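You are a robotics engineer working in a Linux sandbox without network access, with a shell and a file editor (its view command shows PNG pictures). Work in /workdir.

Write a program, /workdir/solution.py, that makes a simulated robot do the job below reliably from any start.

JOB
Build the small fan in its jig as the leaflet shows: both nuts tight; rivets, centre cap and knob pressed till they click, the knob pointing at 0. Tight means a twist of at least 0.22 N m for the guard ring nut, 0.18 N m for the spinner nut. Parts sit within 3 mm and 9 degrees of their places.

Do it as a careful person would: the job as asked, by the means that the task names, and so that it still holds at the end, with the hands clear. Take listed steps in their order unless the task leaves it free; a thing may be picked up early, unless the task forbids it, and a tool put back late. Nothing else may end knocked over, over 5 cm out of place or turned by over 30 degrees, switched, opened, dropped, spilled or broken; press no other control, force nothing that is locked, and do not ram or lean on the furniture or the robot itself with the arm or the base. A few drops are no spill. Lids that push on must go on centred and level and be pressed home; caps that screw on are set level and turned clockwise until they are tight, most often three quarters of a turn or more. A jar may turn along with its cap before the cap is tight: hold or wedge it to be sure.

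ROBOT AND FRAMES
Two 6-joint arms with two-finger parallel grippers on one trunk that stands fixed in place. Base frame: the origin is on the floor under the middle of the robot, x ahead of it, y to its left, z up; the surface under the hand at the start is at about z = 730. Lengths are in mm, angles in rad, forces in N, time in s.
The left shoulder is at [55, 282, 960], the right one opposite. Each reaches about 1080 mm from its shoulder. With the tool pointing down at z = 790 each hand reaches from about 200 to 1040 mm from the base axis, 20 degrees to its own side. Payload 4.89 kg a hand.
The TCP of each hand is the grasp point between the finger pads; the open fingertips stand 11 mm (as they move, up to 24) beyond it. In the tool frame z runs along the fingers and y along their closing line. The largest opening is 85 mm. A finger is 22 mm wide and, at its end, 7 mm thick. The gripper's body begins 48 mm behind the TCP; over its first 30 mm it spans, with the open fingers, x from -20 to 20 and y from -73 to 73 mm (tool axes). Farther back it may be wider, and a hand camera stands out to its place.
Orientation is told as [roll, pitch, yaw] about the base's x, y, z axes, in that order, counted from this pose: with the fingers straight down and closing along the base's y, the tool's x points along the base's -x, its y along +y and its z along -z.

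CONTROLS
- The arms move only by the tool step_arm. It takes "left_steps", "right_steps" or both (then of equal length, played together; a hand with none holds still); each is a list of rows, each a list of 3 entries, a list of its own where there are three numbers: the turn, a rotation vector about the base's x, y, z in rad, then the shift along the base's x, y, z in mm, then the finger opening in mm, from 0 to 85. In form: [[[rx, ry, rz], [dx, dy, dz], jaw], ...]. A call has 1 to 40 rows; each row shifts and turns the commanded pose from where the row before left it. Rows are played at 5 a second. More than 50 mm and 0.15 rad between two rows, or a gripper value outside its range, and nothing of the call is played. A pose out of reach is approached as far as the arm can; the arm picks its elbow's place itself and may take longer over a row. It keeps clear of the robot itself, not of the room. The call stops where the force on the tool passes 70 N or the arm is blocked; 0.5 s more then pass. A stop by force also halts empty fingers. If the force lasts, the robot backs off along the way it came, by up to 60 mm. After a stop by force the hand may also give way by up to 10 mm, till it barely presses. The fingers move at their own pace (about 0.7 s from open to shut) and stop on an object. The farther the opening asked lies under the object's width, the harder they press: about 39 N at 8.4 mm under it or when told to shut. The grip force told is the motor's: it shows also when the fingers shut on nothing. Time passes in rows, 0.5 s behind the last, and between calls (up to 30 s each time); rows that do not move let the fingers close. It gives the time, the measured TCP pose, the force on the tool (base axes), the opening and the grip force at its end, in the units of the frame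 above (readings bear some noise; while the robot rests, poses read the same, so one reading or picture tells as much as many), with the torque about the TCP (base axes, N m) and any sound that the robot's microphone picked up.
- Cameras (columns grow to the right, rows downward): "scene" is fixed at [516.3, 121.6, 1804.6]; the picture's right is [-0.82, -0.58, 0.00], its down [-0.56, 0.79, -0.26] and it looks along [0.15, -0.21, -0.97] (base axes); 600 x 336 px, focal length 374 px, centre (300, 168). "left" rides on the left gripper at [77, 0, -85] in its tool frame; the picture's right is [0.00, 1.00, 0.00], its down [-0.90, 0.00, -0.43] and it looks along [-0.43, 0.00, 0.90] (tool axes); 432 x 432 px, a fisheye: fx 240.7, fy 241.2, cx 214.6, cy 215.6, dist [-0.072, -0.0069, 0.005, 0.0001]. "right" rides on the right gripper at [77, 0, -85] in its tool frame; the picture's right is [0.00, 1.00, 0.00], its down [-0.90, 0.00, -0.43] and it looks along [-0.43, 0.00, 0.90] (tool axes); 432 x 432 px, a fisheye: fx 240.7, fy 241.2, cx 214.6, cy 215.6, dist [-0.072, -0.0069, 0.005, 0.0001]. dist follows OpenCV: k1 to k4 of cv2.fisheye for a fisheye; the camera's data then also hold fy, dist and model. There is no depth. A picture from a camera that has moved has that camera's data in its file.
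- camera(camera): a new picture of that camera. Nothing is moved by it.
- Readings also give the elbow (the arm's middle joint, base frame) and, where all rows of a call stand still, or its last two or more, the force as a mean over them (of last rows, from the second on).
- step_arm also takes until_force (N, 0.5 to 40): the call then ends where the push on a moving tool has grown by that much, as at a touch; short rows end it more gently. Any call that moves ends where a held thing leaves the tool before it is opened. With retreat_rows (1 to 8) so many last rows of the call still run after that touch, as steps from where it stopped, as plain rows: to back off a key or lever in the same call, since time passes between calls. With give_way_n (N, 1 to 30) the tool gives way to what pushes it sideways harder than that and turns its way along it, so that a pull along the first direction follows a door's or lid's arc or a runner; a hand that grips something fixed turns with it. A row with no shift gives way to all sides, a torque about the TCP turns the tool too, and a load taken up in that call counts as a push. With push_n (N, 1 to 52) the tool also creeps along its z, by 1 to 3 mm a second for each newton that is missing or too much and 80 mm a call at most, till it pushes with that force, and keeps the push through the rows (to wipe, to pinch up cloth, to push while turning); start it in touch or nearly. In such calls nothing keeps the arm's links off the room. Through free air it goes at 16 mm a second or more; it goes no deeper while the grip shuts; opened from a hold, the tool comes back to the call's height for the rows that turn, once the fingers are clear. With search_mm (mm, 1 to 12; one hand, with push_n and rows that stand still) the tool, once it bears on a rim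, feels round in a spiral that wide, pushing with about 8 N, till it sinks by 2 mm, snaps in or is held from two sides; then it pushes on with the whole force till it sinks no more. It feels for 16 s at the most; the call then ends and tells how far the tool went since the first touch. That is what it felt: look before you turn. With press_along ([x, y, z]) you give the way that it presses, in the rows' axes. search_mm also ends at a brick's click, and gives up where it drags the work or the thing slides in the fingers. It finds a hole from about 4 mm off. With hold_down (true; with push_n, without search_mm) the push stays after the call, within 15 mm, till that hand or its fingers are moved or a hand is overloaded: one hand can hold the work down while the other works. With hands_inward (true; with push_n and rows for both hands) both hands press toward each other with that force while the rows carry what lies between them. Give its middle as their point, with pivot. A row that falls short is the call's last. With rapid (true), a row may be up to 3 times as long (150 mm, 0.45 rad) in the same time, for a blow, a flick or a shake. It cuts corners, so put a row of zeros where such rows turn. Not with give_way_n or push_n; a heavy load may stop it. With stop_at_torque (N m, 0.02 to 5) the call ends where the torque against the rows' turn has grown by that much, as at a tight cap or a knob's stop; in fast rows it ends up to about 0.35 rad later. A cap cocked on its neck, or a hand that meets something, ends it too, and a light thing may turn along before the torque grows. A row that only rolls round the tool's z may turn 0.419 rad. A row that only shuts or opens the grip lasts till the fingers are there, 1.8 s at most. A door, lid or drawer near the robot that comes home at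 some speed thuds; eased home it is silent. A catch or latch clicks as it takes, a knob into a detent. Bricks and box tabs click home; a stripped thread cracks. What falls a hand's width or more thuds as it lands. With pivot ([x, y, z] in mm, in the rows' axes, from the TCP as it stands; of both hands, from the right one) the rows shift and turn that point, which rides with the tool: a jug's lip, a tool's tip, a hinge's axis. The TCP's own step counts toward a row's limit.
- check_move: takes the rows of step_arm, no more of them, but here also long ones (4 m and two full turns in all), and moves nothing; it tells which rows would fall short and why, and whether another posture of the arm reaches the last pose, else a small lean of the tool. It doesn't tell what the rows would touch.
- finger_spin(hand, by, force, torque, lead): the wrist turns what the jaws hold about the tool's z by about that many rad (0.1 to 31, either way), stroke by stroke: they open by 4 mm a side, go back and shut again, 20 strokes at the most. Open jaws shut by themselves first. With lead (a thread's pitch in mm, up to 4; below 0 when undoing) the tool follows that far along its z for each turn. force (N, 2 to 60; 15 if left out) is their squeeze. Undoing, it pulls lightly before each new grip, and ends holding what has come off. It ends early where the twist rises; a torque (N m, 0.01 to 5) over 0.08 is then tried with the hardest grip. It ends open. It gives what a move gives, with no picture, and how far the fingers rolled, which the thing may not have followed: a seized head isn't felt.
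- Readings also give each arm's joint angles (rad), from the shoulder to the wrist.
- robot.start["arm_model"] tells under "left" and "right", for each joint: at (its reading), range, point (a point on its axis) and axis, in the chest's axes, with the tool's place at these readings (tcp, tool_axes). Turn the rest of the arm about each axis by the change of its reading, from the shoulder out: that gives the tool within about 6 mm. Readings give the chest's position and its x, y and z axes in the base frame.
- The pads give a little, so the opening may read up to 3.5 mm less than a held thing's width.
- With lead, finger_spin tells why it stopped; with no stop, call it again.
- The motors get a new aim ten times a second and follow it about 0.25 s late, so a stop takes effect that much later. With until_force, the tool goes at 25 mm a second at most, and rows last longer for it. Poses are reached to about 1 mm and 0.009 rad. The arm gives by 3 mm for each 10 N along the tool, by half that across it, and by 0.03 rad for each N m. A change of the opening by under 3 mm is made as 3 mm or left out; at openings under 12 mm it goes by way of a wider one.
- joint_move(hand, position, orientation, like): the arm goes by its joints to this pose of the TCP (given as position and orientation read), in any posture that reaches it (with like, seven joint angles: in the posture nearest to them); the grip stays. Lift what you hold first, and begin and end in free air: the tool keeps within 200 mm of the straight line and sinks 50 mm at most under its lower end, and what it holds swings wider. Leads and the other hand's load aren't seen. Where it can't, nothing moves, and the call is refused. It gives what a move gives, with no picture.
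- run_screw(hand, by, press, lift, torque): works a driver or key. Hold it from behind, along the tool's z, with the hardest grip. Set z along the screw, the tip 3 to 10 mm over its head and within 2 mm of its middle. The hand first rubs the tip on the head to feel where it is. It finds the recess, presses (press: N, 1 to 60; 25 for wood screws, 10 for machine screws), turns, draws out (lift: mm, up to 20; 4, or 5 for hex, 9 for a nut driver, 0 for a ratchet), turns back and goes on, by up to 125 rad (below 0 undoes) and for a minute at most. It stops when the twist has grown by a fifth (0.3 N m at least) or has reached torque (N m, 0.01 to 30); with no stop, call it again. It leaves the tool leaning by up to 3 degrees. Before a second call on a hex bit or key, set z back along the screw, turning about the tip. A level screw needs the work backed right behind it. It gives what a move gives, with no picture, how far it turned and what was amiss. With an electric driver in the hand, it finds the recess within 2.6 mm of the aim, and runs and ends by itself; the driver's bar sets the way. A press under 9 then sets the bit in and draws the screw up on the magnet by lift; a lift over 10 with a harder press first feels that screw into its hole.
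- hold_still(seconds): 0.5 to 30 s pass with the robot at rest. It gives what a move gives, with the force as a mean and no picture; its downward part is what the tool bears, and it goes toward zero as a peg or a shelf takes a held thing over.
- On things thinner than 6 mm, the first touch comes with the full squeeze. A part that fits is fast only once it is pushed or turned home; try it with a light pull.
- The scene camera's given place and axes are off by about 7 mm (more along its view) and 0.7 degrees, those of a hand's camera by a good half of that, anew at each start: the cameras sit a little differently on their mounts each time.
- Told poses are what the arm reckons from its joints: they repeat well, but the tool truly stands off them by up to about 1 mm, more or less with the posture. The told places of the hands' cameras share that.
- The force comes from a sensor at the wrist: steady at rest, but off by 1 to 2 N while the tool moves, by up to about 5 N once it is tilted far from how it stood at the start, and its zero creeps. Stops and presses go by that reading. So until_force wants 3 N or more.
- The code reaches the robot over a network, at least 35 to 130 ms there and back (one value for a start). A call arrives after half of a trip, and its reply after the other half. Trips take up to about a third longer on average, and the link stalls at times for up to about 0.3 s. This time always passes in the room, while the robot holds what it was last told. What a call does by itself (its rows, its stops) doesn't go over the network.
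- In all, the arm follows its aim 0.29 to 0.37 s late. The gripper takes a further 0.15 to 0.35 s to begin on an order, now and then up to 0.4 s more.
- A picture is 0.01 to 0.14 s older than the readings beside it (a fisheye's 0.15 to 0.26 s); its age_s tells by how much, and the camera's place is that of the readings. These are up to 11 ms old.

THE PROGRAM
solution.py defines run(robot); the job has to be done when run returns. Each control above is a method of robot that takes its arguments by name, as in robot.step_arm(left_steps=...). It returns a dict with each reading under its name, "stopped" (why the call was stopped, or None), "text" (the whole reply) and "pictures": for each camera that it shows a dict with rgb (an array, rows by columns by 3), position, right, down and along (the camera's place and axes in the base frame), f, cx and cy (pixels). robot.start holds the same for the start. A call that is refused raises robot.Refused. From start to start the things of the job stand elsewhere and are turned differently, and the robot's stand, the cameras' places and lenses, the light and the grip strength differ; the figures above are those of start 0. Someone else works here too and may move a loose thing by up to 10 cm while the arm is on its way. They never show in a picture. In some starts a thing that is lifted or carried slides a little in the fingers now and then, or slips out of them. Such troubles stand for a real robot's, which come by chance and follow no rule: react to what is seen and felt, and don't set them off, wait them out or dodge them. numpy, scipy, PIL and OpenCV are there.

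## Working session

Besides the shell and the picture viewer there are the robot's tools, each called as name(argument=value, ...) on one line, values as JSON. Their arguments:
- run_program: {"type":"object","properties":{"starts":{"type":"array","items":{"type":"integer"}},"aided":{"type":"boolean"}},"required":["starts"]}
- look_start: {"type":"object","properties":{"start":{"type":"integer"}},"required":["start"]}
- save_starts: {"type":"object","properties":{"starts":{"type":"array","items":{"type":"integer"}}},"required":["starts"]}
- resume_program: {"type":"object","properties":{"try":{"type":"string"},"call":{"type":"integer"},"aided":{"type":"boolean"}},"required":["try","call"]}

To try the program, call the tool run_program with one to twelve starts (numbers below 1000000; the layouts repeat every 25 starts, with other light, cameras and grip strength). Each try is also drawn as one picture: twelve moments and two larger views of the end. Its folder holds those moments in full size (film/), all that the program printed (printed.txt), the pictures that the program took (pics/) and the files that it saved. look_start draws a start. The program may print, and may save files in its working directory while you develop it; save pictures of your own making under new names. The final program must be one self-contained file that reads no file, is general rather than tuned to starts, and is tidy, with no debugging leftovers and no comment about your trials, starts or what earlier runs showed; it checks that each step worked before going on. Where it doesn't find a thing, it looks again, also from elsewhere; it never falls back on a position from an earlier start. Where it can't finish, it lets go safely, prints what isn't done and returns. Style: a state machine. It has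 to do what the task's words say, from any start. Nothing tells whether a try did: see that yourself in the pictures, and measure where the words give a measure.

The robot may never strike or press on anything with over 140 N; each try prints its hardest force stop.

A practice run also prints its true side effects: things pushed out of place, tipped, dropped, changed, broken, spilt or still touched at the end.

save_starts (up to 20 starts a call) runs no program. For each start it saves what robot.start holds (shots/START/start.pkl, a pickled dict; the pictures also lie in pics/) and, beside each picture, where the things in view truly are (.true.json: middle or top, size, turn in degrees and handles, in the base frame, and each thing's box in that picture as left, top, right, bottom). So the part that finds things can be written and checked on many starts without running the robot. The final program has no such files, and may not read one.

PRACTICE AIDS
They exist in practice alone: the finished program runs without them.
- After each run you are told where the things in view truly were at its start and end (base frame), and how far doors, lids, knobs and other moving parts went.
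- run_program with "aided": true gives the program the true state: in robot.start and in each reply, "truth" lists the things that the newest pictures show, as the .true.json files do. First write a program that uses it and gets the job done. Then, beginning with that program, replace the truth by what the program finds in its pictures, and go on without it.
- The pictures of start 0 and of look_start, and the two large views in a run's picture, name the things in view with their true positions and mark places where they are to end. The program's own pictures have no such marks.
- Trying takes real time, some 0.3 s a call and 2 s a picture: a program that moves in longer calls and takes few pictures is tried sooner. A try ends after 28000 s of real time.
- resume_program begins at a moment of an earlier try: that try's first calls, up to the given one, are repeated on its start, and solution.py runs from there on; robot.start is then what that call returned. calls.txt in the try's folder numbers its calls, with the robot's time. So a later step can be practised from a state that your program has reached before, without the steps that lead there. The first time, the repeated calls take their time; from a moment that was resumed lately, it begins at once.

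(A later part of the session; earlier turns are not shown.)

```bash
cd /workdir && cat src/i_job.py
```

```text
# ---------------------------------------------------------------- the job

Thread = namedtuple("Thread", "pitch torque")
CLICK = "click"
# entry: how far above its seat the part may first meet something.  rest: how far above it the part
# stands, at most, once it has gone in and before it is fastened.
Step = namedtuple("Step", "part entry rest fastening")
STEPS = [Step(BASKET, 48.0, 2.5, None), Step(RING_NUT, 45.0, 15.0, Thread(2.0, 0.34)), Step(HUB, 27.0, 2.5, None),
         *[Step(BLADE, 17.5, 3.0, None)] * 3, Step(SPINNER, 10.0, 9.5, Thread(1.0, 0.29)),
         Step(GRILLE, 14.0, 3.5, None), *[Step(RIVET, 16.0, 5.0, CLICK)] * 4,
         Step(CAP, 13.0, 3.0, CLICK), Step(KNOB, 14.0, 3.0, CLICK)]
MOST_SETBACKS = 8
ON_THE_BOARD, IN_A_HOLE = "on the board", "in a hole"


class Assembly:
    """The state machine.  Each state is a method that returns the next state; a setback leads to `recover`."""

    def __init__(self, robot):
        self.robot, self.cell = robot, Cell(robot)
        self.surveyed, self.setbacks = False, 0
        self.found = self.plan = self.goal = self.held = None
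        self.halting, self.sweep = False, []

    def run(self, state=None):
        state = state or self.survey
        while state:
            try:
                state = state()
            except (Setback, self.robot.Refused) as trouble:
                print(f"{self.step.part.name if self.step else 'end'}: {trouble}")
                self.setbacks += 1
                state = self.recover if self.setbacks < MOST_SETBACKS + 3 else self.report

    @property
    def step(self):
        return STEPS[len(self.cell.built)] if len(self.cell.built) < len(STEPS) else None

    def wanted(self):
        return Counter(step.part for step in STEPS[len(self.cell.built):])

    def pose_of(self, part):
        return next(found.pose for found in self.cell.built if found.part is part)

    def seats(self):
        """The poses in which the present step's part may end."""
        cell, part = self.cell, self.step.part
        if part is BLADE:
            return self.vacant([P @ pose([14.7, 0, 3.0]) for P in HUB.turns(self.pose_of(HUB))])
        if part is RIVET:
            return RIVET.turns(self.holes()[0])
        if part is KNOB:
            return [cell.in_jig([*DIAL[:2], 46.0])]
        base, height = {BASKET: (None, 84.0), RING_NUT: (None, 87.0), HUB: (None, 105.0), SPINNER: (HUB, 123.0),
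                        GRILLE: (BASKET, 127.5), CAP: (GRILLE, 160.0)}[part]
        base = self.pose_of(base) if base else cell.jig
        return part.turns(pose([*base[:2, 3], cell.jig[2, 3] + height], yaw=yaw_of(base)))

    def vacant(self, seats):
        return [P for P in seats if all(distance(P, found.pose) > 8 for found in self.cell.built)]

    def holes(self):
        """The seats that still lack a rivet, the hardest to reach first."""
        tabs = apply(self.pose_of(GRILLE), GRILLE.tabs())
        seats = self.vacant([pose([*tab[:2], self.cell.jig[2, 3] + 120.0]) for tab in tabs])
        return sorted(seats, key=lambda P: -P[0, 3] - 0.5 * P[1, 3])

    def hands(self):
        return [self.cell.right] if self.step.part in (RIVET, BLADE) else [self.cell.left, self.cell.right]

    def above_seat(self, T):
        """How far the held part is above its goal when the tool is at T."""
        return apply(T @ self.held, np.zeros(3))[2] - self.goal[2, 3]

    def check_grip(self):
        hand = self.plan.hand
        if not self.plan.grasp.width - min(3.6, 0.6 * self.plan.grasp.width) < hand.width < self.plan.grasp.width + 3.5:
            raise Setback(f"the fingers are {hand.width:.1f} mm apart, not on the part")

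    def let_go(self):
        cell, hand = self.cell, self.plan.hand
        hand.grip(max(hand.width, self.plan.grasp.width + LETTING_GO))
        self.held = None
        hand.glide([cell.within_reach(hand, raised(hand.aim, way)) for way in (3, 7, 12, 18, 26)])

    # ---- states

    def survey(self):
        cell = self.cell
        cell.survey()
        for place in SWEEP[:4]:
            self.look_over(place)
        cell.unseen, self.surveyed = 0.0, True
        return self.find

    def look_over(self, place):
        target = apply(self.cell.jig, [*place, 20.0])
        self.cell.take_stock(self.cell.look(self.cell.hand_for(target), target, 280.0), self.wanted())

    def find(self):
        """Choose a loose part of the step's kind; if none is known, look over the table for one."""
        cell, part = self.cell, self.step.part
        known = [found for found in cell.loose if found.part is part]
        in_the_way = [found for found in cell.loose if part is BASKET and self.setbacks < 3 and found.trust > 0.6
                      and not isinstance(found.part, Guard) and under_guard(cell, centre_of(found), found.part.radius)]
        known = in_the_way or known
        if known:
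            self.found = max(known, key=lambda found: found.trust + 0.5 * (tilt_of(found.pose) < 0.5))
            return self.examine
        if not self.sweep:
            near = apply(inverse(cell.jig), centre_of(self.found))[:2] if self.found else np.zeros(2)
            self.sweep = sorted(SWEEP, key=lambda place: np.linalg.norm(place - near))
        self.look_over(self.sweep.pop(0))
        if not self.sweep and not any(found.part is part for found in cell.loose):
            raise Setback("it is not in sight")
        return self.find

    def examine(self):
        """Measure the chosen part's pose from two sides."""
        cell, part, centre = self.cell, self.found.part, centre_of(self.found)
        views = cell.look_twice(cell.hand_for(centre), centre, part.viewing)
        cell.take_stock(views[-1], self.wanted())
        if centre[2] - cell.jig[2, 3] > 60:
            found = locate(views, part, [self.found.pose], 10, (8, 8, 6, 0.12, 0.12, 0.3))
        else:
            found = locate(views, part, part.guesses(cell, centre), 10)
            found = locate(views, part, part.guesses(cell, centre_of(found)), 4) if found.trust > 0.1 else found
        others = [other for other in cell.loose if other.part is not part or
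                  np.linalg.norm(centre_of(other) - centre_of(found if found.trust > LEAST_TRUST else self.found)) > 9]
        if found.trust <= LEAST_TRUST:
            cell.loose = others
            self.setbacks += 0.34
            if self.setbacks >= MOST_SETBACKS:
                raise Setback("it cannot be made out")
            return self.find
        cell.loose, self.found, self.sweep = others + [found], found, []
        return self.choose_grasp

    def choose_grasp(self):
        """Plan the move to the seat; where no grasp serves both ends, to a halt on the way."""
        cell, step, found = self.cell, self.step, self.found
        goals, straight = self.seats(), isinstance(step.fastening, Thread)
        if found.part is not step.part:
            self.plan, self.halting = plan_aside(cell, found), ON_THE_BOARD
        else:
            self.plan, self.halting = plan_move(cell, found, goals, step.entry, self.hands(), straight), None
            if not self.plan and step.part is RIVET:
                goals = RIVET.turns(self.holes()[-1])
                self.plan, self.halting = plan_move(cell, found, goals, step.entry, self.hands()), IN_A_HOLE
            if not self.plan:
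                self.plan = plan_halt(cell, found, goals, step.entry, self.hands(), straight)
                self.halting = ON_THE_BOARD
        if not self.plan:
            cell.loose = [other for other in cell.loose if other is not found] + [found._replace(trust=LEAST_TRUST)]
            raise Setback("no grasp fits")
        self.goal = self.plan.goal
        return self.pick

    def pick(self):
        """Look once more from just above the part, grip it and lift it."""
        cell, part, plan = self.cell, self.found.part, self.plan
        hand, P = cell.take(plan.hand), plan.pick @ inverse(plan.grasp.tool)
        cell.travel(hand, backed(plan.pick, APPROACH), rest=0)
        hand.jaw = plan.opening
        hand.glide([], rest=6)
        seen, share = fit([hand.picture()], part.shape, P, (3, 3, 0.2, 0.005, 0.005, 0.03), (3, 2, 1.5), 6,
                          pose(apply(P, part.middle)))
        if share < 0.3:
            raise Setback("it is no longer where it was")
        pick = seen @ plan.grasp.tool
        hand.settle(backed(pick, 14.0), 0.7)
        if hand.touch(pick[:3, 3] - hand.aim[:3, 3], 5.0, 2.0) and distance(hand.at, pick) > 2.5:
            raise Setback("the fingers met something on the way down")
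        shift = (hand.at[:3, 3] - pick[:3, 3]) @ pick[:3, :3] * [1, 0, 1]
        hand.grip(0)
        self.check_grip()
        self.held = inverse(plan.grasp.tool @ pose(shift))
        cell.loose = [other for other in cell.loose if other is not self.found]
        hand.glide([cell.within_reach(hand, raised(hand.aim, way)) for way in (2, 5, 9, 14, 19, 25, 32)], rest=1)
        self.check_grip()
        return self.lay_down if self.halting == ON_THE_BOARD else self.carry

    def bring(self, height):
        """Carry the held part to that height above its goal, and see how it sits in the fingers."""
        cell, part, hand = self.cell, self.found.part, self.plan.hand
        cell.travel(hand, cell.within_reach(hand, raised(self.goal @ inverse(self.held), height)),
                    apply(self.held, part.body()))
        self.check_grip()
        view = hand.picture()
        pads = view.tool @ pose([0, 0, fingertip(hand.width) - 5])
        P, share = fit([view], part.shape, view.tool @ self.held, (1.0, 0.5, 0.4, 0.01, 0.012, part.play),
                       (4, 3, 2, 1.5), 0, pads)
        if share > 0.3:
            self.held = inverse(view.tool) @ P
        return view, share

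    def carry(self):
        view, share = self.bring(self.step.entry + 5.0)
        if self.step.part is BLADE:
            for P in [view.tool @ self.held] + [found.pose for found in self.cell.built if found.part is BLADE]:
                view = view.past(apply(P, BLADE.root()))
            before = self.pose_of(HUB)
            hub, share = fit([view], HUB.shape, before, (1.5, 1.5, 0.3, 0.012, 0.012, 0.04), (4, 3, 2, 1.5))
            if share > 0.3:
                self.goal = hub @ inverse(before) @ self.goal
        return self.insert

    def insert(self):
        """Lower the part into its seat, feeling for the way in if it bears on a rim."""
        step, hand = self.step, self.plan.hand
        hand.clicked = False
        hand.settle(raised(self.goal @ inverse(self.held), step.entry), 0.4 if step.part is BLADE else 0.7)
        hand.touch(-UP * (step.entry + 2.5), 4.0, 1.5)
        rest = max(step.rest, self.plan.grasp.short + 1.5)
        if self.above_seat(hand.at) > rest or step.part is CAP:
            hand.press(6.0 if step.part is BLADE else 8.0, search_mm=2.0 if step.part is BLADE else 3.5)
        self.check_grip()
        if self.above_seat(hand.at) > rest:
            raise Setback(f"it stands {self.above_seat(hand.at):.1f} mm above its seat")
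        if self.halting:
            self.cell.loose.append(Found(step.part, raised(self.goal, 2.5), 2.0))
            self.let_go()
            return self.find
        if step.fastening is CLICK:
            return self.press_held
        return self.screw if step.fastening else self.release

    def screw(self):
        """Turn the nut down its thread till the twist is reached."""
        step, hand = self.step, self.plan.hand
        thread, held = step.fastening, self.held
        hand.play([], rest=4, push_n=6.0)
        self.cell.loose.append(Found(step.part, hand.at @ held, 2.0))
        for _ in range(8):
            hand.spin(by=31.0, force=20.0, torque=thread.torque, lead=thread.pitch)
            if hand.stopped or self.above_seat(hand.at) < -1.5:
                break
        gap, tight = self.above_seat(hand.at), "torque asked for" in hand.stopped
        self.let_go()
        if not tight or gap > 5.0:
            raise Setback(f"it is not tight, {gap:.1f} mm above its seat")
        self.cell.loose.pop()
        return self.accept(self.goal)

    def press_held(self):
        hand = self.plan.hand
        if not hand.clicked and -hand.aim[2, 2] > 0.75:
            hand.press(26.0)
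        self.goal = raised(hand.at @ self.held, -self.above_seat(hand.at)) if self.step.part is RIVET else self.goal
        self.let_go()
        return self.accept(self.goal) if hand.clicked else self.press_home

    def press_home(self):
        """Press on the part's top with the shut fingertips till it clicks."""
        cell, part, hand = self.cell, self.step.part, self.plan.hand
        top, rings = self.goal[:3, 3] + UP * part.height, cell.rings()
        cell.loose.append(Found(part, raised(self.goal, 2.0), 2.0))
        tools = [pinch(top + UP * 2 * np.sin(lean), yaw, lean, 0, 9.0 * (lean > 0))
                 for lean in np.arange(0, 0.7, 0.12) for yaw in np.arange(24) * np.pi / 12]
        _, k = first_clear(cell, hand, tools, ranked(cell, hand, tools, 10.0), 0, rings, 0.5)
        if k is None:
            raise Setback("its top is out of reach")
        hand.grip(0)
        cell.travel(hand, raised(tools[k], 10.0))
        hand.touch(-UP * 13.0, 4.0, 1.5)
        for force in (30.0, 51.0, 52.0):
            if not hand.clicked:
                hand.press(force)
        hand.glide([cell.within_reach(hand, raised(hand.aim, way)) for way in (4, 12, 22)])
        if not hand.clicked:
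            raise Setback("it did not click")
        cell.loose.pop()
        return self.accept(self.goal)

    def release(self):
        """Let go, and see from two sides that the part sits in its seat."""
        cell, part, hand = self.cell, self.step.part, self.plan.hand
        cell.loose.append(Found(part, self.goal, 2.0))
        self.let_go()
        views = cell.look_twice(cell.right, apply(self.goal, part.middle * (part is not BLADE)), part.viewing, 0.0)
        P, share = fit(views, part.shape, self.goal, (3, 3, 2, 0.04, 0.06, 0.06), (5, 4, 3, 2, 1.5), 4)
        shift, rotation = difference(self.goal, P)
        if share < 0.25 or np.linalg.norm(shift) > 4.0 or np.linalg.norm(rotation) > (0.2 if part is BLADE else 0.09):
            raise Setback("it does not sit in its seat")
        cell.loose.pop()
        return self.accept(P)

    def accept(self, P):
        self.cell.built.append(Found(self.step.part, P, 1.0))
        self.found, self.setbacks = None, 0
        return self.find if self.step else self.finish

    def lay_down(self):
        """Set the held part down at its goal on the board."""
        hand = self.plan.hand
        self.bring(12.0)
        hand.move(raised(self.goal @ inverse(self.held), 8.0))
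        hand.touch(-UP * 10.0, 4.0, 1.5)
        self.found = Found(self.found.part, self.found.part.settled(self.goal), 2.0)
        self.cell.loose.append(self.found)
        self.let_go()
        return self.find

    def recover(self):
        """Get the hand clear, then try again from where things stand, or give up."""
        cell = self.cell
        if not self.surveyed:
            return self.survey if self.setbacks < 3 else self.finish
        if not self.step:
            return self.finish
        if self.plan:
            hand = self.plan.hand
            if self.held is not None and hand.width < 0.4 * self.plan.grasp.width:
                self.held = None
            if self.held is None:
                hand.grip(max(hand.width, self.plan.opening))
            hand.glide([cell.within_reach(hand, raised(hand.aim, way)) for way in (3, 8, 15, 25)])
        if self.held is not None:
            return self.carry if self.setbacks < MOST_SETBACKS and self.halting != ON_THE_BOARD else self.finish
        return self.find if self.setbacks < MOST_SETBACKS else self.finish

    def finish(self):
        for hand in (self.cell.right, self.cell.left):
            self.cell.park(hand)
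        return self.report

    def report(self):
        missing = [step.part.name for step in STEPS[len(self.cell.built):]]
        print("Not done: " + ", ".join(missing) if missing else "The fan is built.")


def run(robot):
    Assembly(robot).run()
```

```bash
cd /workdir && cat dev/harness.py dev/main.py dev/e10.py dev/lg.sh dev/sum.sh; echo ------; cat dev/off.py dev/sim.py; echo -----; cat tmp/tplan.py; ls dev tmp runs
```

```text
# ================= development harness (not part of the final program)
import pickle, os, sys, time as _time
np.set_printoptions(suppress=True, linewidth=200, precision=2)
LOG = open('log.txt', 'w', buffering=1)
def note(*a): print(*a, file=LOG)
class Spy:
    def __init__(s, robot, n=0): s.r = robot; s.n = n; s.start = robot.start; s.Refused = robot.Refused; s.truth = robot.start.get('truth'); s.last = robot.start; s.start.setdefault('arm_model', pickle.load(open('/workdir/shots/0/start.pkl','rb'))['arm_model'])
    def __getattr__(s, name):
        def call(**kw):
            r = getattr(s.r, name)(**kw); s.n += 1
            if 'truth' in r: s.truth = r['truth']
            if name == 'camera': note('#%d camera %s' % (s.n, kw['camera'])); return r
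            if name == 'check_move': note('#%d check_move' % s.n, r['text'][:200]); return r
            s.last = r
            h = kw.get('hand') or ('left' if 'left_steps' in kw else 'right' if 'right_steps' in kw else getattr(s, 'h', 'right')); s.h = h
            o = {k: (np.round(v, 2).tolist() if not isinstance(v, (str, bool)) else v) for k, v in kw.items() if not k.endswith('_steps') and k != 'hand'}
            rows = kw.get(h + '_steps'); d = '' if rows is None else '%dr d%s j%.0f' % (len(rows), np.round(np.sum([q[1] for q in rows], 0), 1).tolist(), rows[-1][2])
            extra = [l for l in r['text'].split('\n') if not l.startswith(('left_', 'right_', 'time', 'chest', 'left joints', 'right joints'))]
            f = lambda v: ','.join('%g' % x for x in v)
            note('#%d t%.0f %s %s %s %s-> %s o %s F %s T %s w %g/%.0f %s' % (s.n, r['time'], h[0].upper(), '' if name == 'step_arm' else name, d, o or '', f(r[h + '_position']), f(r[h + '_orientation']), f(r[h + '_wrist_force']), f(r[h + '_torque']), r[h + '_grip_width'], r[h + '_finger_force'], ' | '.join(extra)))
            return r
        return call
    def __getstate__(s): return {}
    def __setstate__(s, d): pass
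_picture = Hand.picture
def _spy_picture(self):
    v = _picture(self); v.n = self.robot.n
    pickle.dump(dict(name=self.name, rgb=v.rgb, told=v.told, mount=self.mount, at=self.at, width=self.width, focal=v.focal, centre=v.centre, dist=v.dist, truth=self.robot.truth), open('v%04d.pkl' % v.n, 'wb'))
    return v
Hand.picture = _spy_picture
def truth_of(robot, name): return [t for t in robot.truth if t['name'] == name]
class _P(pickle.Pickler):
    def persistent_id(s, o):
        if isinstance(o, Spy): return 'spy'
        if (isinstance(o, type) or callable(o) and hasattr(o, '__code__')) and getattr(o, '__qualname__', '') in globals() and globals()[o.__qualname__] is o and o.__module__ == Spy.__module__: return o.__qualname__
def checkpoint(c, label='', extra=None):
    n = c.robot.n
    with open('ck%04d.pkl' % n, 'wb') as f: _P(f).dump((c, extra))
    pass
def restore(robot, run, n):
    import glob
    d = glob.glob('/workdir/runs/%03d_*' % run)[0]; spy = Spy(robot, n)
    class U(pickle.Unpickler):
        def persistent_load(s, k): return spy if k == 'spy' else globals()[k]
    c, extra = U(open(d + '/ck%04d.pkl' % n, 'rb')).load()
    return spy, c, extra
def true_pose(robot, name, k=0):
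    t = truth_of(robot, name)[k]; note('TRUTH', name, t['centre'], t['yaw'], t['tilt'])
    return pose(np.array(t['centre'], float) - UP * t['size'][2] / 2, yaw=np.radians(t['yaw'] + 90))
def dev_pick(c, h, P, z, width, yaw=0.0, lean=0.0, jaw=0, extra=16):
    """grip part at P (bottom frame) with the fingertips at height z over its bottom"""
    G = tool_pose([0, 0, z], yaw, lean) @ pose([0, 0, -fingertip(width)])
    W = pose(P[:3, 3]) @ G
    h.grip(width + extra); c.travel(h, raised(W, 35)); h.picture()
    h.move(W, stride=6, until_force=8); h.grip(jaw); h.picture(); h.move(raised(h.aim, 40), stride=10, rest=2); h.picture()
    return inverse(P) @ W
def spin(h, **kw):
    h.read(h.robot.finger_spin(hand=h.name, **kw)); h.aim = h.at; h.jaw = h.width
_play = Hand.play
def _spy_play(self, *a, **k):
    r = _play(self, *a, **k); d, w = difference(self.aim, self.at)
    if np.abs(d).max() > 0.9 or np.abs(w).max() > 0.01: note('   off aim', d.round(1), w.round(3).tolist())
    return r
Hand.play = _spy_play
NAMES={BASKET:'white guard basket',RING_NUT:'guard ring nut',HUB:'rotor hub',BLADE:'rotor blade',SPINNER:'spinner nut',GRILLE:'green-rimmed grille',RIVET:'push rivet',CAP:'centre cap',KNOB:'dial knob'}
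PARTS={p.name:p for p in NAMES}
_pid=_P.persistent_id
_P.persistent_id=lambda s,o: 'part:'+o.name if isinstance(o,Part) else _pid(s,o)
def restore(robot, run, n):
    import glob
    d=glob.glob('/workdir/runs/'+run)[0]; spy=Spy(robot,n)
    class U(pickle.Unpickler):
        def persistent_load(s,k): return spy if k=='spy' else PARTS[k[5:]] if k.startswith('part:') else globals()[k]
    a,_=U(open(d+'/ck%04d.pkl'%n,'rb')).load(); return a
def vs_truth(a,part,P):
    L=[t for t in (a.robot.truth or []) if t['name']==NAMES[part]]; c=apply(P,[38,0,4] if part is BLADE else UP*part.height/2)
    s='%s@%s t%.0f'%(part.name,apply(inverse(a.cell.jig),c).round(1).tolist(),np.degrees(tilt_of(P)))
    if not L: return s
    t=min(L,key=lambda t:np.linalg.norm(t['centre']-c))
    y=np.degrees(wrap(yaw_of(P)-np.radians(t['yaw']+90*(part is not BLADE)),2*np.pi/part.folds)) if part.folds else 0
    return s+' err%s truetilt %s dyaw %.0f'%((c-t['centre']).round(1).tolist(),t['tilt'],y)
def _wrap(name):
    f=getattr(Assembly,name)
    def g(self,*A,**K):
        note('STATE',name,'n',self.robot.n,'t%.0f'%self.robot.last['time'])
        if name in('find','choose_grasp','carry') : checkpoint(self,name)
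        try: r=f(self,*A,**K)
        except (Setback,self.robot.Refused) as e: note('SETBACK',name,self.robot.n,e); raise
        if name=='examine': note('EXAM',r.__name__,'%.2f'%self.found.trust,vs_truth(self,self.found.part,self.found.pose))
        if name=='survey': note('LOOSE',[(x.part.name,round(x.trust,2),apply(inverse(self.cell.jig),centre_of(x))[:2].round().tolist()) for x in self.cell.loose])
        if name=='choose_grasp':
            p=self.plan; d=lambda T:'%.0f/%.0f'%(np.degrees(np.arccos(min(1,-T[2,2]))),np.degrees(p.hand.reach.solve(T).roll))
            note('PLAN',p.hand.name,'cost %.2f w %.0f open %.0f'%(p.cost,p.grasp.width,p.opening),'pick',d(p.pick),'put',d(p.goal@p.grasp.tool),self.halting)
        if name=='carry': note('HELD',vs_truth(self,self.found.part,self.plan.hand.at@self.held),'vs plan',np.r_[difference(inverse(self.plan.grasp.tool),self.held)].round(2).tolist())
        return r
    g.__name__=name; setattr(Assembly,name,g)
for _n in 'survey find examine choose_grasp pick carry insert screw press_held press_home release lay_down recover finish'.split(): _wrap(_n)
_accept=Assembly.accept
def _acc(self,P):
    note('DONE',len(self.cell.built),'t%.0f'%self.robot.last['time'],vs_truth(self,self.step.part,P)); return _accept(self,P)
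Assembly.accept=_acc
_fit=fit
def fit(views,shape,guess,sigma,reaches=(4,3,2,1.5),search=0,about=None):
    P,sh=_fit(views,shape,guess,sigma,reaches,search,about); who=sys._getframe(1).f_code.co_name
    if who not in('locate','spot_jig'):
        note('FIT',who,[v.n for v in views],'share %.2f'%sh,np.r_[difference(guess,P)].round(2).tolist())
        pickle.dump((shape.__self__.name,guess,P,[v.n for v in views]),open('fit%04d_%s_%s.pkl'%(views[0].n,who,shape.__self__.name[:3]),'wb'))
    return P,sh
def run(robot):
    if RESUME: a=restore(robot,*RESUME[:2]); a.run(getattr(a,RESUME[2]))
    else: Assembly(Spy(robot)).run()
RESUME=None
def show(a,label):
    a.robot.camera(camera='scene')
    note('TR',label,[(x['name'][:9],x['centre'],x['yaw']) for x in a.robot.truth if x['name'] in('small fan body','white guard basket','guard ring nut')])
def rim(eye): return BASKET.outline(eye)[:1]+BASKET.tab_edges("grey", 13.0, 47.0)
def meas(a,hand,P):
    c=a.cell; views=c.look_twice(hand,apply(P,BASKET.middle),200.0,0.0)
    Q,sh=_fit(views,rim,P,(3,3,1,0.01,0.01,0.06),(5,4,3,2,1.5),4)
    note('MEAS',[v.n for v in views],'%.2f'%sh,apply(inverse(c.jig),Q[:3,3]).round(2),'yaw %.2f'%np.degrees(wrap(yaw_of(Q)-yaw_of(c.jig),np.pi/2)),vs_truth(a,BASKET,Q)); show(a,''); return Q
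def run(robot):
    a=restore(robot,'019_start2',71); a.carry(); a.insert(); hand=a.plan.hand; c=a.cell
    hand.move(raised(hand.aim,-1.0))
    for k in range(10):
        room=min(hand.reach.roll_limit+hand.reach.solve(hand.aim).roll,(a.above_seat(hand.at)-0.5)*np.pi)
        slow=a.above_seat(hand.at)<2.2
        if slow: room=hand.reach.roll_limit+hand.reach.solve(hand.aim).roll
        n=int(room/(0.1 if slow else 0.35))+1
        ok=hand.play([raised(hand.aim@pose(yaw=t),-t/np.pi) for t in np.linspace(0,room,n+1)[1:]],rapid=not slow,stop_at_torque=0.12)
        note('gap',a.above_seat(hand.at),'roll',hand.reach.solve(hand.at).roll,room)
        if not ok: break
        hand.grip(a.plan.grasp.width+10)
        room=hand.reach.roll_limit-hand.reach.solve(hand.aim).roll; n=int(room/0.4)+1
        hand.play([hand.aim@pose(yaw=-t) for t in np.linspace(0,room,n+1)[1:]],rapid=True)
        if k%2: show(a,k)
        hand.grip(a.plan.grasp.width-3)
    show(a,'low')
    hand.spin(by=3.0, force=20.0, torque=0.34, lead=2.0)
    show(a,'tight'); a.let_go(); a.accept(a.goal)
    P=meas(a,hand,a.pose_of(BASKET))
    for dyaw in (0.05,):
        L=[Q@g.tool for g in BASKET.grasps(P)[:2] for Q in BASKET.turns(P)]
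        T=min([T for T in L if c.reaches(hand,T)],key=lambda T:abs(hand.reach.solve(T).roll)+0.01*T[1,3])
        hand.grip(17); c.travel(hand,raised(T,20)); hand.move(T,4); hand.grip(0)
        G=inverse(P)@T
        for s in (0.25,0.5,0.75,1): hand.move(P@pose(yaw=dyaw*s)@G,rest=3)
        show(a,'turned'); hand.grip(14); hand.move(raised(hand.aim,25),8)
        P=meas(a,hand,P)
    # handover
    a.found=[f for f in c.loose if f.part is RIVET and tilt_of(f.pose)>1][0]
    note([ (centre_of(f).round(),tilt_of(f.pose)) for f in c.loose if f.part is RIVET])
    Hh=c.jig@pose([-90,-230,190],turn([-np.pi/4,0,0]))@pose(yaw=np.pi/2)
    R,Lh=c.right,c.left
    G=pose(UP*8,turn([0,-1.59,0]))@pinch([-8.5,0,-4.8],np.pi,0,5.6)
    note('cam side',(inverse(G)@pose(UP*24))[:3,3])
    R.grip(5.6); c.travel(R,Hh@G); note(R.reach.solve(R.aim)[:4])
    T=Hh@pinch(UP*16,np.pi,0,14)
    Lh.grip(28); c.travel(Lh,T@pose([0,0,-45])); note(Lh.reach.solve(Lh.aim)[:4]); Lh.picture()
    Lh.touch(T[:3,3]-Lh.aim[:3,3],5.0); Lh.picture(); R.picture(); Lh.grip(14); R.grip(20); R.move(R.aim@pose([0,0,-60])); c.park(R)
#!/bin/bash
# lg.sh rundir [from call] [to call] [width]
grep -v "^left_\|^right_\|^chest\| camera \(left\|right\)\|^time" /workdir/runs/$1/log.txt | sed 's/the commanded pose now lies.*//; s/the force on the tool changed by as much as was asked/TOUCH/; s/stopped in row/row/; s/ (\(right\|left\) hand)//' | awk -v n=${2:-0} -v m=${3:-99999} 'BEGIN{p=(n==0)} /^#/{k=substr($1,2)+0; if(k>=n)p=1; if(k>m)p=0} p' | cut -c1-${4:-330}
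#!/bin/bash
grep -E "^(SETBACK|PLAN|EXAM|HELD|DONE|FIT|LOOSE)" /workdir/runs/$1/log.txt | cut -c1-${2:-190}
------
"""offline helpers: loads the program's sources"""
import glob,pickle,types,json,sys
for f in sorted(glob.glob('/workdir/src/*.py')): exec(compile(open(f).read(),f,'exec'))
np.set_printoptions(suppress=True,linewidth=200,precision=2)
def RUN(n): return glob.glob('/workdir/runs/%03d_*'%n)[0] if isinstance(n,int) else n
def loadv(run,n=None,mount=None):
    f=run if n is None else RUN(run)+'/v%04d.pkl'%n
    d=pickle.load(open(f,'rb')); T=d['told']
    pic=dict(rgb=d['rgb'],f=d['focal'][0],fy=d['focal'][1],cx=d['centre'][0],cy=d['centre'][1],dist=d['dist'],right=T[:3,0],down=T[:3,1],along=T[:3,2],position=T[:3,3])
    v=View(pic,types.SimpleNamespace(mount=d['mount'] if mount is None else mount,at=d['at'],width=d['width'])); v.truth=d['truth']; v.name=d['name']; v.n=int(f[-8:-4]); return v
def allv(run): return [loadv(f) for f in sorted(glob.glob(RUN(run)+'/v*.pkl'))]
def startv(s,h):
    d=pickle.load(open(f'/workdir/shots/{s}/start.pkl','rb')); r,p,y=d[h+'_orientation']
    return View(d['pictures'][h],types.SimpleNamespace(mount=np.zeros(6),at=tool_pose(d[h+'_position'],y,-p,r),width=85))
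def overlay(v,items=(),centre=None,half=60,scale=4,mask=False,label=''):
    im=v.rgb[...,::-1].copy()
    if mask: im[v.free==0]=im[v.free==0]//2+np.array([90,0,90],np.uint8)
    im=cv2.resize(im,None,fx=scale,fy=scale,interpolation=cv2.INTER_CUBIC)
    for shape,T in items:
        for e in shape(apply(inverse(T),v.eye)):
            for p in v.project(apply(T,e.points)): cv2.circle(im,tuple(np.round(((p+.5)*scale-.5)*4).astype(int)),4,(0,0,255),-1,cv2.LINE_AA,2)
    if centre is not None:
        c=v.project(centre) if len(centre)==3 else np.array(centre); c=np.clip(c,half,431-half).astype(int)
        im=im[int((c[1]-half)*scale):int((c[1]+half)*scale),int((c[0]-half)*scale):int((c[0]+half)*scale)].copy()
    cv2.putText(im,'%s %s'%(getattr(v,'n',''),label),(4,14),0,0.5,(0,255,255),1,cv2.LINE_AA)
    return im
def grid(v,T,ax,hw,hh,res,step=5):
    u,w={'z':([0,-1,0],[-1,0,0]),'x':([0,-1,0],[0,0,-1]),'y':([1,0,0],[0,0,-1])}[ax]
    A,B=np.meshgrid(np.arange(-hw,hw+1e-6,res),np.arange(-hh,hh+1e-6,res))
    uv=v.project(apply(T,A[...,None]*np.array(u)+B[...,None]*np.array(w))).astype(np.float32)
    im=cv2.remap(v.rgb,uv[...,0],uv[...,1],cv2.INTER_CUBIC)[...,::-1].copy(); ov=im.copy()
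    for a in np.arange(-(hw//step)*step,hw+1,step): x=int(round((a+hw)/res)); cv2.line(ov,(x,0),(x,im.shape[0]),(255,255,0),1)
    for b in np.arange(-(hh//step)*step,hh+1,step): y=int(round((b+hh)/res)); cv2.line(ov,(0,y),(im.shape[1],y),(255,255,0),1)
    im=cv2.addWeighted(im,0.75,ov,0.25,0)
    for a in np.arange(-(hw//step)*step,hw+1,step): cv2.putText(im,'%g'%(a*sum(u)+0),(int((a+hw)/res)+2,12),0,0.4,(0,255,255),1)
    for b in np.arange(-(hh//step)*step,hh+1,step): cv2.putText(im,'%g'%(b*sum(w)+0),(2,int((b+hh)/res)-2),0,0.4,(0,255,255),1)
    return im
def sheet(ims,cols,out='/workdir/tmp/m.png'):
    H=max(i.shape[0] for i in ims); W=max(i.shape[1] for i in ims)
    ims=[cv2.copyMakeBorder(i,0,H-i.shape[0]+3,0,W-i.shape[1]+3,cv2.BORDER_CONSTANT) for i in ims]
    while len(ims)%cols: ims.append(np.zeros_like(ims[0]))
    cv2.imwrite(out,np.vstack([np.hstack(ims[i:i+cols]) for i in range(0,len(ims),cols)]))
def truth(s):
    out=[]
    for c in ['scene','left','right']:
        for t in json.load(open(f'/workdir/shots/{s}/pics/000_{c}.true.json'))['things']:
            if not any(o['name']==t['name'] and o['centre']==t['centre'] for o in out): out.append(t)
    return out
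def views_of(r):
    out={}
    for l in open(f'/workdir/runs/{r}/log.txt'):
        if l.startswith('VIEW'): _,n,lab=l.strip().split(' ',2); out.setdefault(lab,[]).append(loadv('/workdir/runs/'+r,int(n)))
    return out
def jig_of(r): return pickle.load(open(f'/workdir/runs/{r}/jig.pkl','rb'))
exec(open('/workdir/dev/off.py').read())
import time
NAMES={'white guard basket':BASKET,'guard ring nut':RING_NUT,'rotor hub':HUB,'rotor blade':BLADE,'spinner nut':SPINNER,'green-rimmed grille':GRILLE,'push rivet':RIVET,'centre cap':CAP,'dial knob':KNOB}
SH={BASKET:'B',RING_NUT:'N',HUB:'H',BLADE:'b',SPINNER:'S',GRILLE:'G',RIVET:'r',CAP:'C',KNOB:'K'}
def ctr(part,P): return apply(P,[38,0,4] if part is BLADE else UP*part.height/2)
def fake(s,jig=None):
    r=types.SimpleNamespace(start=pickle.load(open(f'/workdir/shots/{s%25}/start.pkl','rb')),Refused=KeyError)
    a=Assembly(r); b=[t for t in truth(s%25) if t['name']=='small fan body'][0]
    a.cell.jig=pose([b['centre'][0]+83,b['centre'][1],730]) if jig is None else jig; a.cell.unseen=0; return a
-----
exec(open('/workdir/dev/sim.py').read())
def ang(T):
    return '%.0f/%.0f'%(np.degrees(np.arccos(min(1,-T[2,2]))),np.degrees(np.arctan2(-T[1,0]+T[1,2]*0,-T[0,0])))
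def why(a):
    c=a.cell; f=a.found; P=f.pose; R=c.rings(without=f)
    print('  FAIL',f.part.name,apply(inverse(c.jig),centre_of(f)).round(1),'dir %.0f tilt %.0f'%(np.degrees(np.arctan2(P[1,2],P[0,2])),np.degrees(tilt_of(P))),end=' ')
    o=[]
    for g in f.part.grasps(P):
        o.append('%.2f:'%g.cost+'%.1f'%max([c.clearance(h,Q@g.tool,g.width+4,R,0.7) if c.reaches(h,Q@g.tool) else -99 for Q in f.part.turns(P) for h in a.hands()]))
    print(' '.join(o))
for s in map(int,sys.argv[1:]):
    a=fake(s); c=a.cell; t0=time.time()
    for t in truth(s):
        if t['name'] not in NAMES: continue
        part=NAMES[t['name']]; cen=np.array(t['centre'],float); y=np.radians(t['yaw'])
        if part is RIVET:
            mid=cen+(5*heading(y)*np.sin(np.radians(t['tilt'])))
            P=min(part.guesses(c,mid),key=lambda P:abs(np.degrees(tilt_of(P))-t['tilt'])/20+abs(ctr(part,P)[2]-cen[2])/3+(t['tilt']>5)*abs(wrap(np.arctan2(P[1,2],P[0,2])-y)))
        else:
            P=min(part.guesses(c,cen+[15,0,0]*np.array(part is BLADE)),key=lambda P:abs(np.degrees(tilt_of(P))-t['tilt']))
            if part is not BLADE: P=P@pose(yaw=y+np.pi/2-yaw_of(P))
        c.loose.append(Found(part,P,1.0))
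    out=[]
    while a.step:
        a.find(); part=a.found.part
        for k in range(4):
            try: a.choose_grasp()
            except Setback: out.append(SH[part]+':FAIL'); why(a); c.loose=[f for f in c.loose if f.pose is not a.found.pose]; a.goal=a.seats()[0]; break
            p=a.plan; c.loose=[f for f in c.loose if f is not a.found]; gap=(p.opening-p.grasp.width)/2
            put=p.goal@p.grasp.tool; lean=lambda T:int(round(np.degrees(np.arccos(min(1,-T[2,2])))))
            out.append('%s%s%s%s%s'%(SH[part],p.hand.name[0].upper() if part not in (BLADE,RIVET) else '','' if gap>6 else '(%d)'%gap,'' if lean(p.pick)+lean(put)<3 else '%d>%d'%(lean(p.pick),lean(put)),{None:'','in a hole':'~h','on the board':'~b'}[a.halting]))
            if not a.halting: break
            a.found=Found(part,part.settled(p.goal) if a.halting!='in a hole' else raised(p.goal,2.5),2.0); c.loose.append(a.found)
            if part is not a.step.part: break
        if part is a.step.part: a.accept(a.goal)
    print(s,' '.join(out),'%.0fs'%(time.time()-t0),flush=True)
dev:
e1.py
e10.py
e2.py
e3.py
e4.py
e5.py
e6.py
e7.py
e8.py
e9.py
edge.py
geo.py
harness.py
lg.sh
main.py
mont.py
mv.py
off.py
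sim.py
sum.sh
view.py

runs:
002_start1
004_start10
005_start10
006_start3
007_start3
008_start18
009_start18
010_start18
011_start10
012_start10
013_start10
014_start10
015_start10
016_start10
017_start10
018_start28
018_start34
018_start36
018_start39
018_start44
018_start48
019_start10
019_start2
019_start9
020_start2
021_start2

tmp:
a.png
a.py
b.png
body.py
cal.pkl
cal.py
cal10.pkl
cal10.py
cal2.py
cal3.py
ck0000.pkl
g_cell_old.py
log.txt
m.png
m2.png
mont.py
o1
o2
t.py
t2.py
tab.py
tf.py
th.py
tp.py
tplan.py
ty.py
up.py
```

```bash
cd /workdir && dev/sum.sh 019_start10 170; tail -5 runs/019_start10/printed.txt | cut -c1-400
```

```text
LOOSE [('rivet', np.float64(1.0), [-148.0, -334.0]), ('rivet', np.float64(1.0), [-148.0, -379.0]), ('rivet', np.float64(1.0), [-195.0, -334.0]), ('rivet', np.float64(1.0)
EXAM choose_grasp 0.68 basket@[19.3, 220.3, 34.2] t0 err[-0.9, 0.2, 0.5] truetilt 0 dyaw 1
PLAN left cost 0.05 w 3 open 17 pick 0/22 put 0/23 None
FIT pick [42] share 0.65 [0.7, -0.04, -0.06, 0.0, -0.0, -0.0]
FIT bring [48] share 0.61 [-1.36, 1.05, -1.74, 0.02, -0.0, -0.01]
HELD basket@[-1.3, 0.7, 159.9] t1 err[0.0, -0.4, 0.2] truetilt 1 dyaw 1 vs plan [1.05, 1.05, 2.07, -0.02, -0.0, 0.01]
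FIT release [55, 57] share 0.54 [-0.32, -0.11, 0.07, 0.01, -0.0, -0.01]
DONE 0 t130 basket@[-0.4, -0.3, 109.1] t0 err[0.0, -0.5, 0.4] truetilt 0 dyaw -0
EXAM choose_grasp 0.76 guard ring nut@[-169.3, 100.4, 16.3] t1 err[-0.2, -0.2, 0.6] truetilt 0 dyaw 0
PLAN left cost 0.02 w 42 open 56 pick 1/-18 put 0/-0 None
FIT pick [66] share 0.66 [-0.51, 0.11, -0.07, 0.0, 0.0, 0.0]
FIT bring [72] share 0.13 [-0.27, 0.28, -0.1, -0.0, 0.0, 0.0]
HELD guard ring nut@[-0.2, -0.2, 144.1] t0 err[0.2, 0.6, 0.5] truetilt 1 dyaw 0 vs plan [-0.04, 0.0, -0.17, 0.0, 0.0, 0.0]
DONE 1 t347 guard ring nut@[0.0, -0.0, 94.0] t0 err[0.4, -2.2, 0.4] truetilt 0 dyaw 0
EXAM choose_grasp 0.84 hub@[-169.5, 175.6, 19.0] t1 err[-0.5, 0.1, 1.4] truetilt 0 dyaw 0
PLAN left cost 0.01 w 49 open 63 pick 1/-6 put 0/-0 None
FIT pick [88] share 0.86 [-0.59, 0.07, -0.03, -0.0, 0.0, -0.0]
FIT bring [94] share 0.87 [-1.03, -0.16, -0.36, -0.0, 0.02, -0.0]
HELD hub@[-1.2, -0.2, 146.0] t1 err[-1.8, 0.6, 1.3] truetilt 1 dyaw 0 vs plan [1.03, -0.65, 0.4, 0.01, 0.02, 0.0]
SETBACK insert 97 it stands 10.7 mm above its seat
FIT bring [100] share 0.89 [-0.31, 0.02, 0.05, -0.0, 0.01, -0.0]
HELD hub@[0.2, -0.4, 146.1] t0 err[-1.5, 0.5, 1.4] truetilt 0 dyaw 0 vs plan [1.31, -0.78, 0.35, 0.01, 0.02, 0.0]
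FIT release [108, 110] share 0.83 [-1.47, 0.78, 0.37, 0.0, -0.01, -0.0]
DONE 2 t408 hub@[-1.5, 0.8, 114.4] t0 err[-0.1, -0.4, 0.7] truetilt 0 dyaw 0
EXAM choose_grasp 0.87 blade@[-174.9, -105.3, 21.3] t3 err[-1.3, 0.1, -0.3] truetilt 0 dyaw -2
PLAN right cost 0.04 w 3 open 17 pick 3/-9 put 0/-14 None
FIT pick [117] share 0.71 [0.09, -0.79, -0.08, -0.0, -0.0, 0.01]
FIT bring [123] share 0.81 [0.62, 0.15, 0.31, 0.0, 0.0, -0.0]
FIT carry [123] share 0.90 [0.58, -0.09, -0.11, -0.0, -0.01, 0.0]
HELD blade@[51.9, 0.9, 135.4] t1 err[0.3, -0.2, -0.2] truetilt 2 dyaw 0 vs plan [-0.68, 0.15, -0.03, -0.0, 0.0, 0.0]
FIT release [131, 133] share 0.67 [-3.15, -0.26, 1.57, -0.04, 0.09, -0.0]
DONE 3 t447 blade@[48.8, 0.6, 111.0] t5 err[-2.8, -0.5, 2.4] truetilt 6 dyaw 0
EXAM choose_grasp 0.82 blade@[-175.2, -261.3, 21.2] t3 err[-1.2, 0.1, -0.5] truetilt 0 dyaw -1
PLAN right cost 0.14 w 3 open 17 pick 3/11 put 0/102 None
FIT pick [140] share 0.71 [0.24, -0.41, -0.05, -0.0, -0.0, 0.0]
FIT bring [146] share 0.89 [-1.76, -0.83, 0.01, -0.0, 0.0, -0.01]
FIT carry [146] share 0.78 [-0.5, -0.96, -0.14, 0.0, -0.0, -0.01]
HELD blade@[-29.2, 46.0, 134.8] t1 err[-1.9, -2.3, -0.8] truetilt 1 dyaw -1 vs plan [-0.15, 1.94, -0.36, -0.0, 0.0, 0.01]
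FIT release [153, 155] share 0.71 [0.82, -0.53, 1.2, -0.1, 0.0, 0.01]
DONE 4 t490 blade@[-27.5, 45.2, 110.2] t5 err[-0.2, -2.0, 1.6] truetilt 5 dyaw -1
EXAM choose_grasp 0.87 blade@[-175.1, -183.7, 21.8] t3 err[-1.3, -0.2, 0.1] truetilt 0 dyaw -2
PLAN right cost 0.16 w 3 open 17 pick 3/1 put 0/-132 None
FIT pick [162] share 0.69 [-0.3, -0.13, -0.12, -0.0, -0.0, -0.0]
FIT bring [168] share 0.94 [0.49, -1.62, 0.26, 0.0, -0.0, -0.01]
FIT carry [168] share 0.73 [0.69, -1.48, -0.01, -0.02, 0.01, 0.01]
HELD blade@[-27.5, -46.2, 134.5] t1 err[1.0, -1.4, 0.9] truetilt 1 dyaw -0 vs plan [-1.3, 1.23, -0.5, -0.0, 0.0, 0.01]
FIT release [175, 177] share 0.68 [-0.35, 1.99, 1.68, 0.08, -0.07, -0.0]
DONE 5 t532 blade@[-27.3, -44.6, 110.9] t5 err[0.2, -0.9, 1.2] truetilt 4 dyaw -0
EXAM choose_grasp 0.66 spinner nut@[-169.6, 245.7, 19.5] t1 err[-0.8, 0.2, 0.9] truetilt 0 dyaw 0
PLAN left cost 0.01 w 31 open 45 pick 1/4 put 0/-0 None
FIT pick [186] share 0.53 [0.7, -0.16, 0.0, 0.0, 0.0, -0.0]
FIT bring [192] share 0.43 [-0.89, 0.24, -0.07, 0.0, 0.0, 0.0]
HELD spinner nut@[-2.2, 0.6, 148.6] t0 err[-0.8, 0.5, -0.0] truetilt 1 dyaw 0 vs plan [1.04, -0.24, 0.33, 0.0, 0.0, -0.0]
DONE 6 t739 spinner nut@[-1.5, 0.8, 133.5] t0 err[-1.1, -1.4, 0.9] truetilt 0 dyaw 0
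EXAM choose_grasp 0.83 grille@[-1.0, -270.6, 30.3] t0 err[-1.0, -0.7, 0.6] truetilt 0 dyaw 0
PLAN right cost 0.03 w 40 open 54 pick 0/23 put 0/-0 None
FIT pick [208] share 0.64 [0.18, 0.06, -0.11, -0.0, 0.01, 0.0]
FIT bring [214] share 0.56 [0.25, 0.34, -0.88, 0.0, -0.0, 0.0]
HELD grille@[0.1, 0.6, 167.1] t0 err[-0.6, -0.6, -0.6] truetilt 1 dyaw 1 vs plan [-0.62, 0.27, 0.63, -0.0, -0.0, -0.0]
FIT release [223, 225] share 0.68 [-1.97, -2.11, 0.49, -0.0, -0.0, -0.01]
DONE 7 t793 grille@[-2.4, -2.2, 149.5] t0 err[-1.0, -0.3, 0.8] truetilt 0 dyaw 0
EXAM choose_grasp 0.92 rivet@[-151.1, -335.0, 22.5] t1 err[-0.9, -0.5, -0.1] truetilt 0 dyaw 0
PLAN right cost 0.02 w 14 open 28 pick 1/3 put 0/11 None
FIT pick [232] share 0.67 [-0.48, 0.09, -0.05, -0.0, -0.0, 0.0]
FIT bring [240] share 0.50 [-0.28, 0.29, -0.17, 0.0, -0.0, -0.0]
HELD rivet@[84.3, 82.2, 152.8] t0 err[-0.6, -0.8, -0.9] truetilt 1 dyaw 0 vs plan [0.21, 0.39, 0.68, -0.0, -0.0, 0.0]
DONE 8 t835 rivet@[84.8, 82.4, 132.0] t0 err[-1.0, -1.6, 0.4] truetilt 0 dyaw 0
EXAM choose_grasp 0.92 rivet@[-151.4, -377.7, 22.7] t0 err[-1.1, -0.3, 0.1] truetilt 0 dyaw 0
PLAN right cost 0.04 w 14 open 28 pick 0/-1 put 0/-37 None
FIT pick [254] share 0.67 [-0.06, 0.33, -0.04, 0.0, -0.0, -0.0]
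FIT bring [260] share 0.50 [0.83, -0.51, -0.04, -0.0, -0.0, -0.0]
HELD rivet@[81.8, -89.6, 152.4] t0 err[-0.6, -0.5, -0.2] truetilt 0 dyaw 0 vs plan [-0.96, -0.03, -0.06, 0.0, -0.0, 0.0]
DONE 9 t874 rivet@[83.7, -88.5, 132.0] t1 err[-0.7, -1.5, 0.4] truetilt 0 dyaw 0
EXAM choose_grasp 0.91 rivet@[-196.2, -334.7, 22.8] t1 err[-1.0, -0.3, 0.1] truetilt 0 dyaw 0
PLAN right cost 0.07 w 14 open 28 pick 1/6 put 0/-54 None
FIT pick [274] share 0.63 [-0.62, -0.5, -0.04, -0.0, -0.0, 0.0]
FIT bring [280] share 0.55 [0.71, -0.11, -0.07, -0.0, -0.0, -0.0]
HELD rivet@[-85.3, 84.3, 152.9] t0 err[-0.1, -1.1, 0.2] truetilt 2 dyaw 0 vs plan [-0.39, 0.26, -0.29, -0.0, -0.0, 0.0]
DONE 10 t912 rivet@[-85.8, 84.6, 132.0] t0 err[0.3, -0.7, 0.4] truetilt 0 dyaw 0
EXAM choose_grasp 0.89 rivet@[-196.3, -377.7, 22.7] t2 err[-1.0, -0.3, 0.0] truetilt 0 dyaw 0
PLAN right cost 0.04 w 14 open 28 pick 2/-4 put 0/21 None
FIT pick [294] share 0.67 [-0.07, -0.03, -0.05, -0.0, -0.0, 0.0]
FIT bring [300] share 0.55 [-0.61, -0.12, -0.24, 0.0, -0.0, -0.0]
HELD rivet@[-90.0, -86.4, 152.8] t0 err[-1.4, -0.7, -0.8] truetilt 2 dyaw 0 vs plan [0.59, 0.2, 0.03, -0.0, -0.0, -0.0]
DONE 11 t952 rivet@[-88.1, -87.1, 132.0] t0 err[-1.5, -1.4, 0.4] truetilt 0 dyaw 0
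EXAM choose_grasp 0.77 centre cap@[-169.2, 365.5, 15.4] t2 err[-0.7, -0.1, -1.3] truetilt 0 dyaw 0
PLAN left cost 0.05 w 49 open 63 pick 2/35 put 0/-1 None
FIT pick [315] share 0.86 [0.44, 0.18, -0.23, -0.0, 0.0, 0.0]
FIT bring [321] share 0.79 [-0.66, -0.32, -0.41, 0.0, 0.01, -0.1]
HELD centre cap@[-3.0, -2.3, 185.3] t1 err[-0.6, -0.5, -2.3] truetilt 1 dyaw 0 vs plan [-0.22, -0.61, 0.25, 0.0, 0.01, 0.1]
DONE 12 t1000 centre cap@[-2.3, -2.2, 168.0] t0 err[-0.9, -2.4, 0.4] truetilt 0 dyaw 0
EXAM choose_grasp 0.61 knob@[-169.2, 305.4, 16.4] t1 err[-0.5, -0.2, -0.2] truetilt 0 dyaw -1
PLAN left cost 0.01 w 32 open 46 pick 1/3 put 0/7 None
FIT pick [336] share 0.48 [0.38, -0.05, 0.01, -0.0, 0.0, 0.0]
FIT bring [342] share 0.41 [0.52, -0.69, 0.3, -0.0, -0.0, 0.01]
HELD knob@[-167.4, -0.5, 73.0] t0 err[1.0, -0.1, 0.4] truetilt 1 dyaw -0 vs plan [-1.34, -0.34, -0.79, 0.0, -0.0, -0.01]
DONE 13 t1048 knob@[-168.0, -0.0, 54.0] t0 err[0.4, -0.6, 0.4] truetilt 0 dyaw 7
hub: it stands 10.7 mm above its seat
The fan is built.
```

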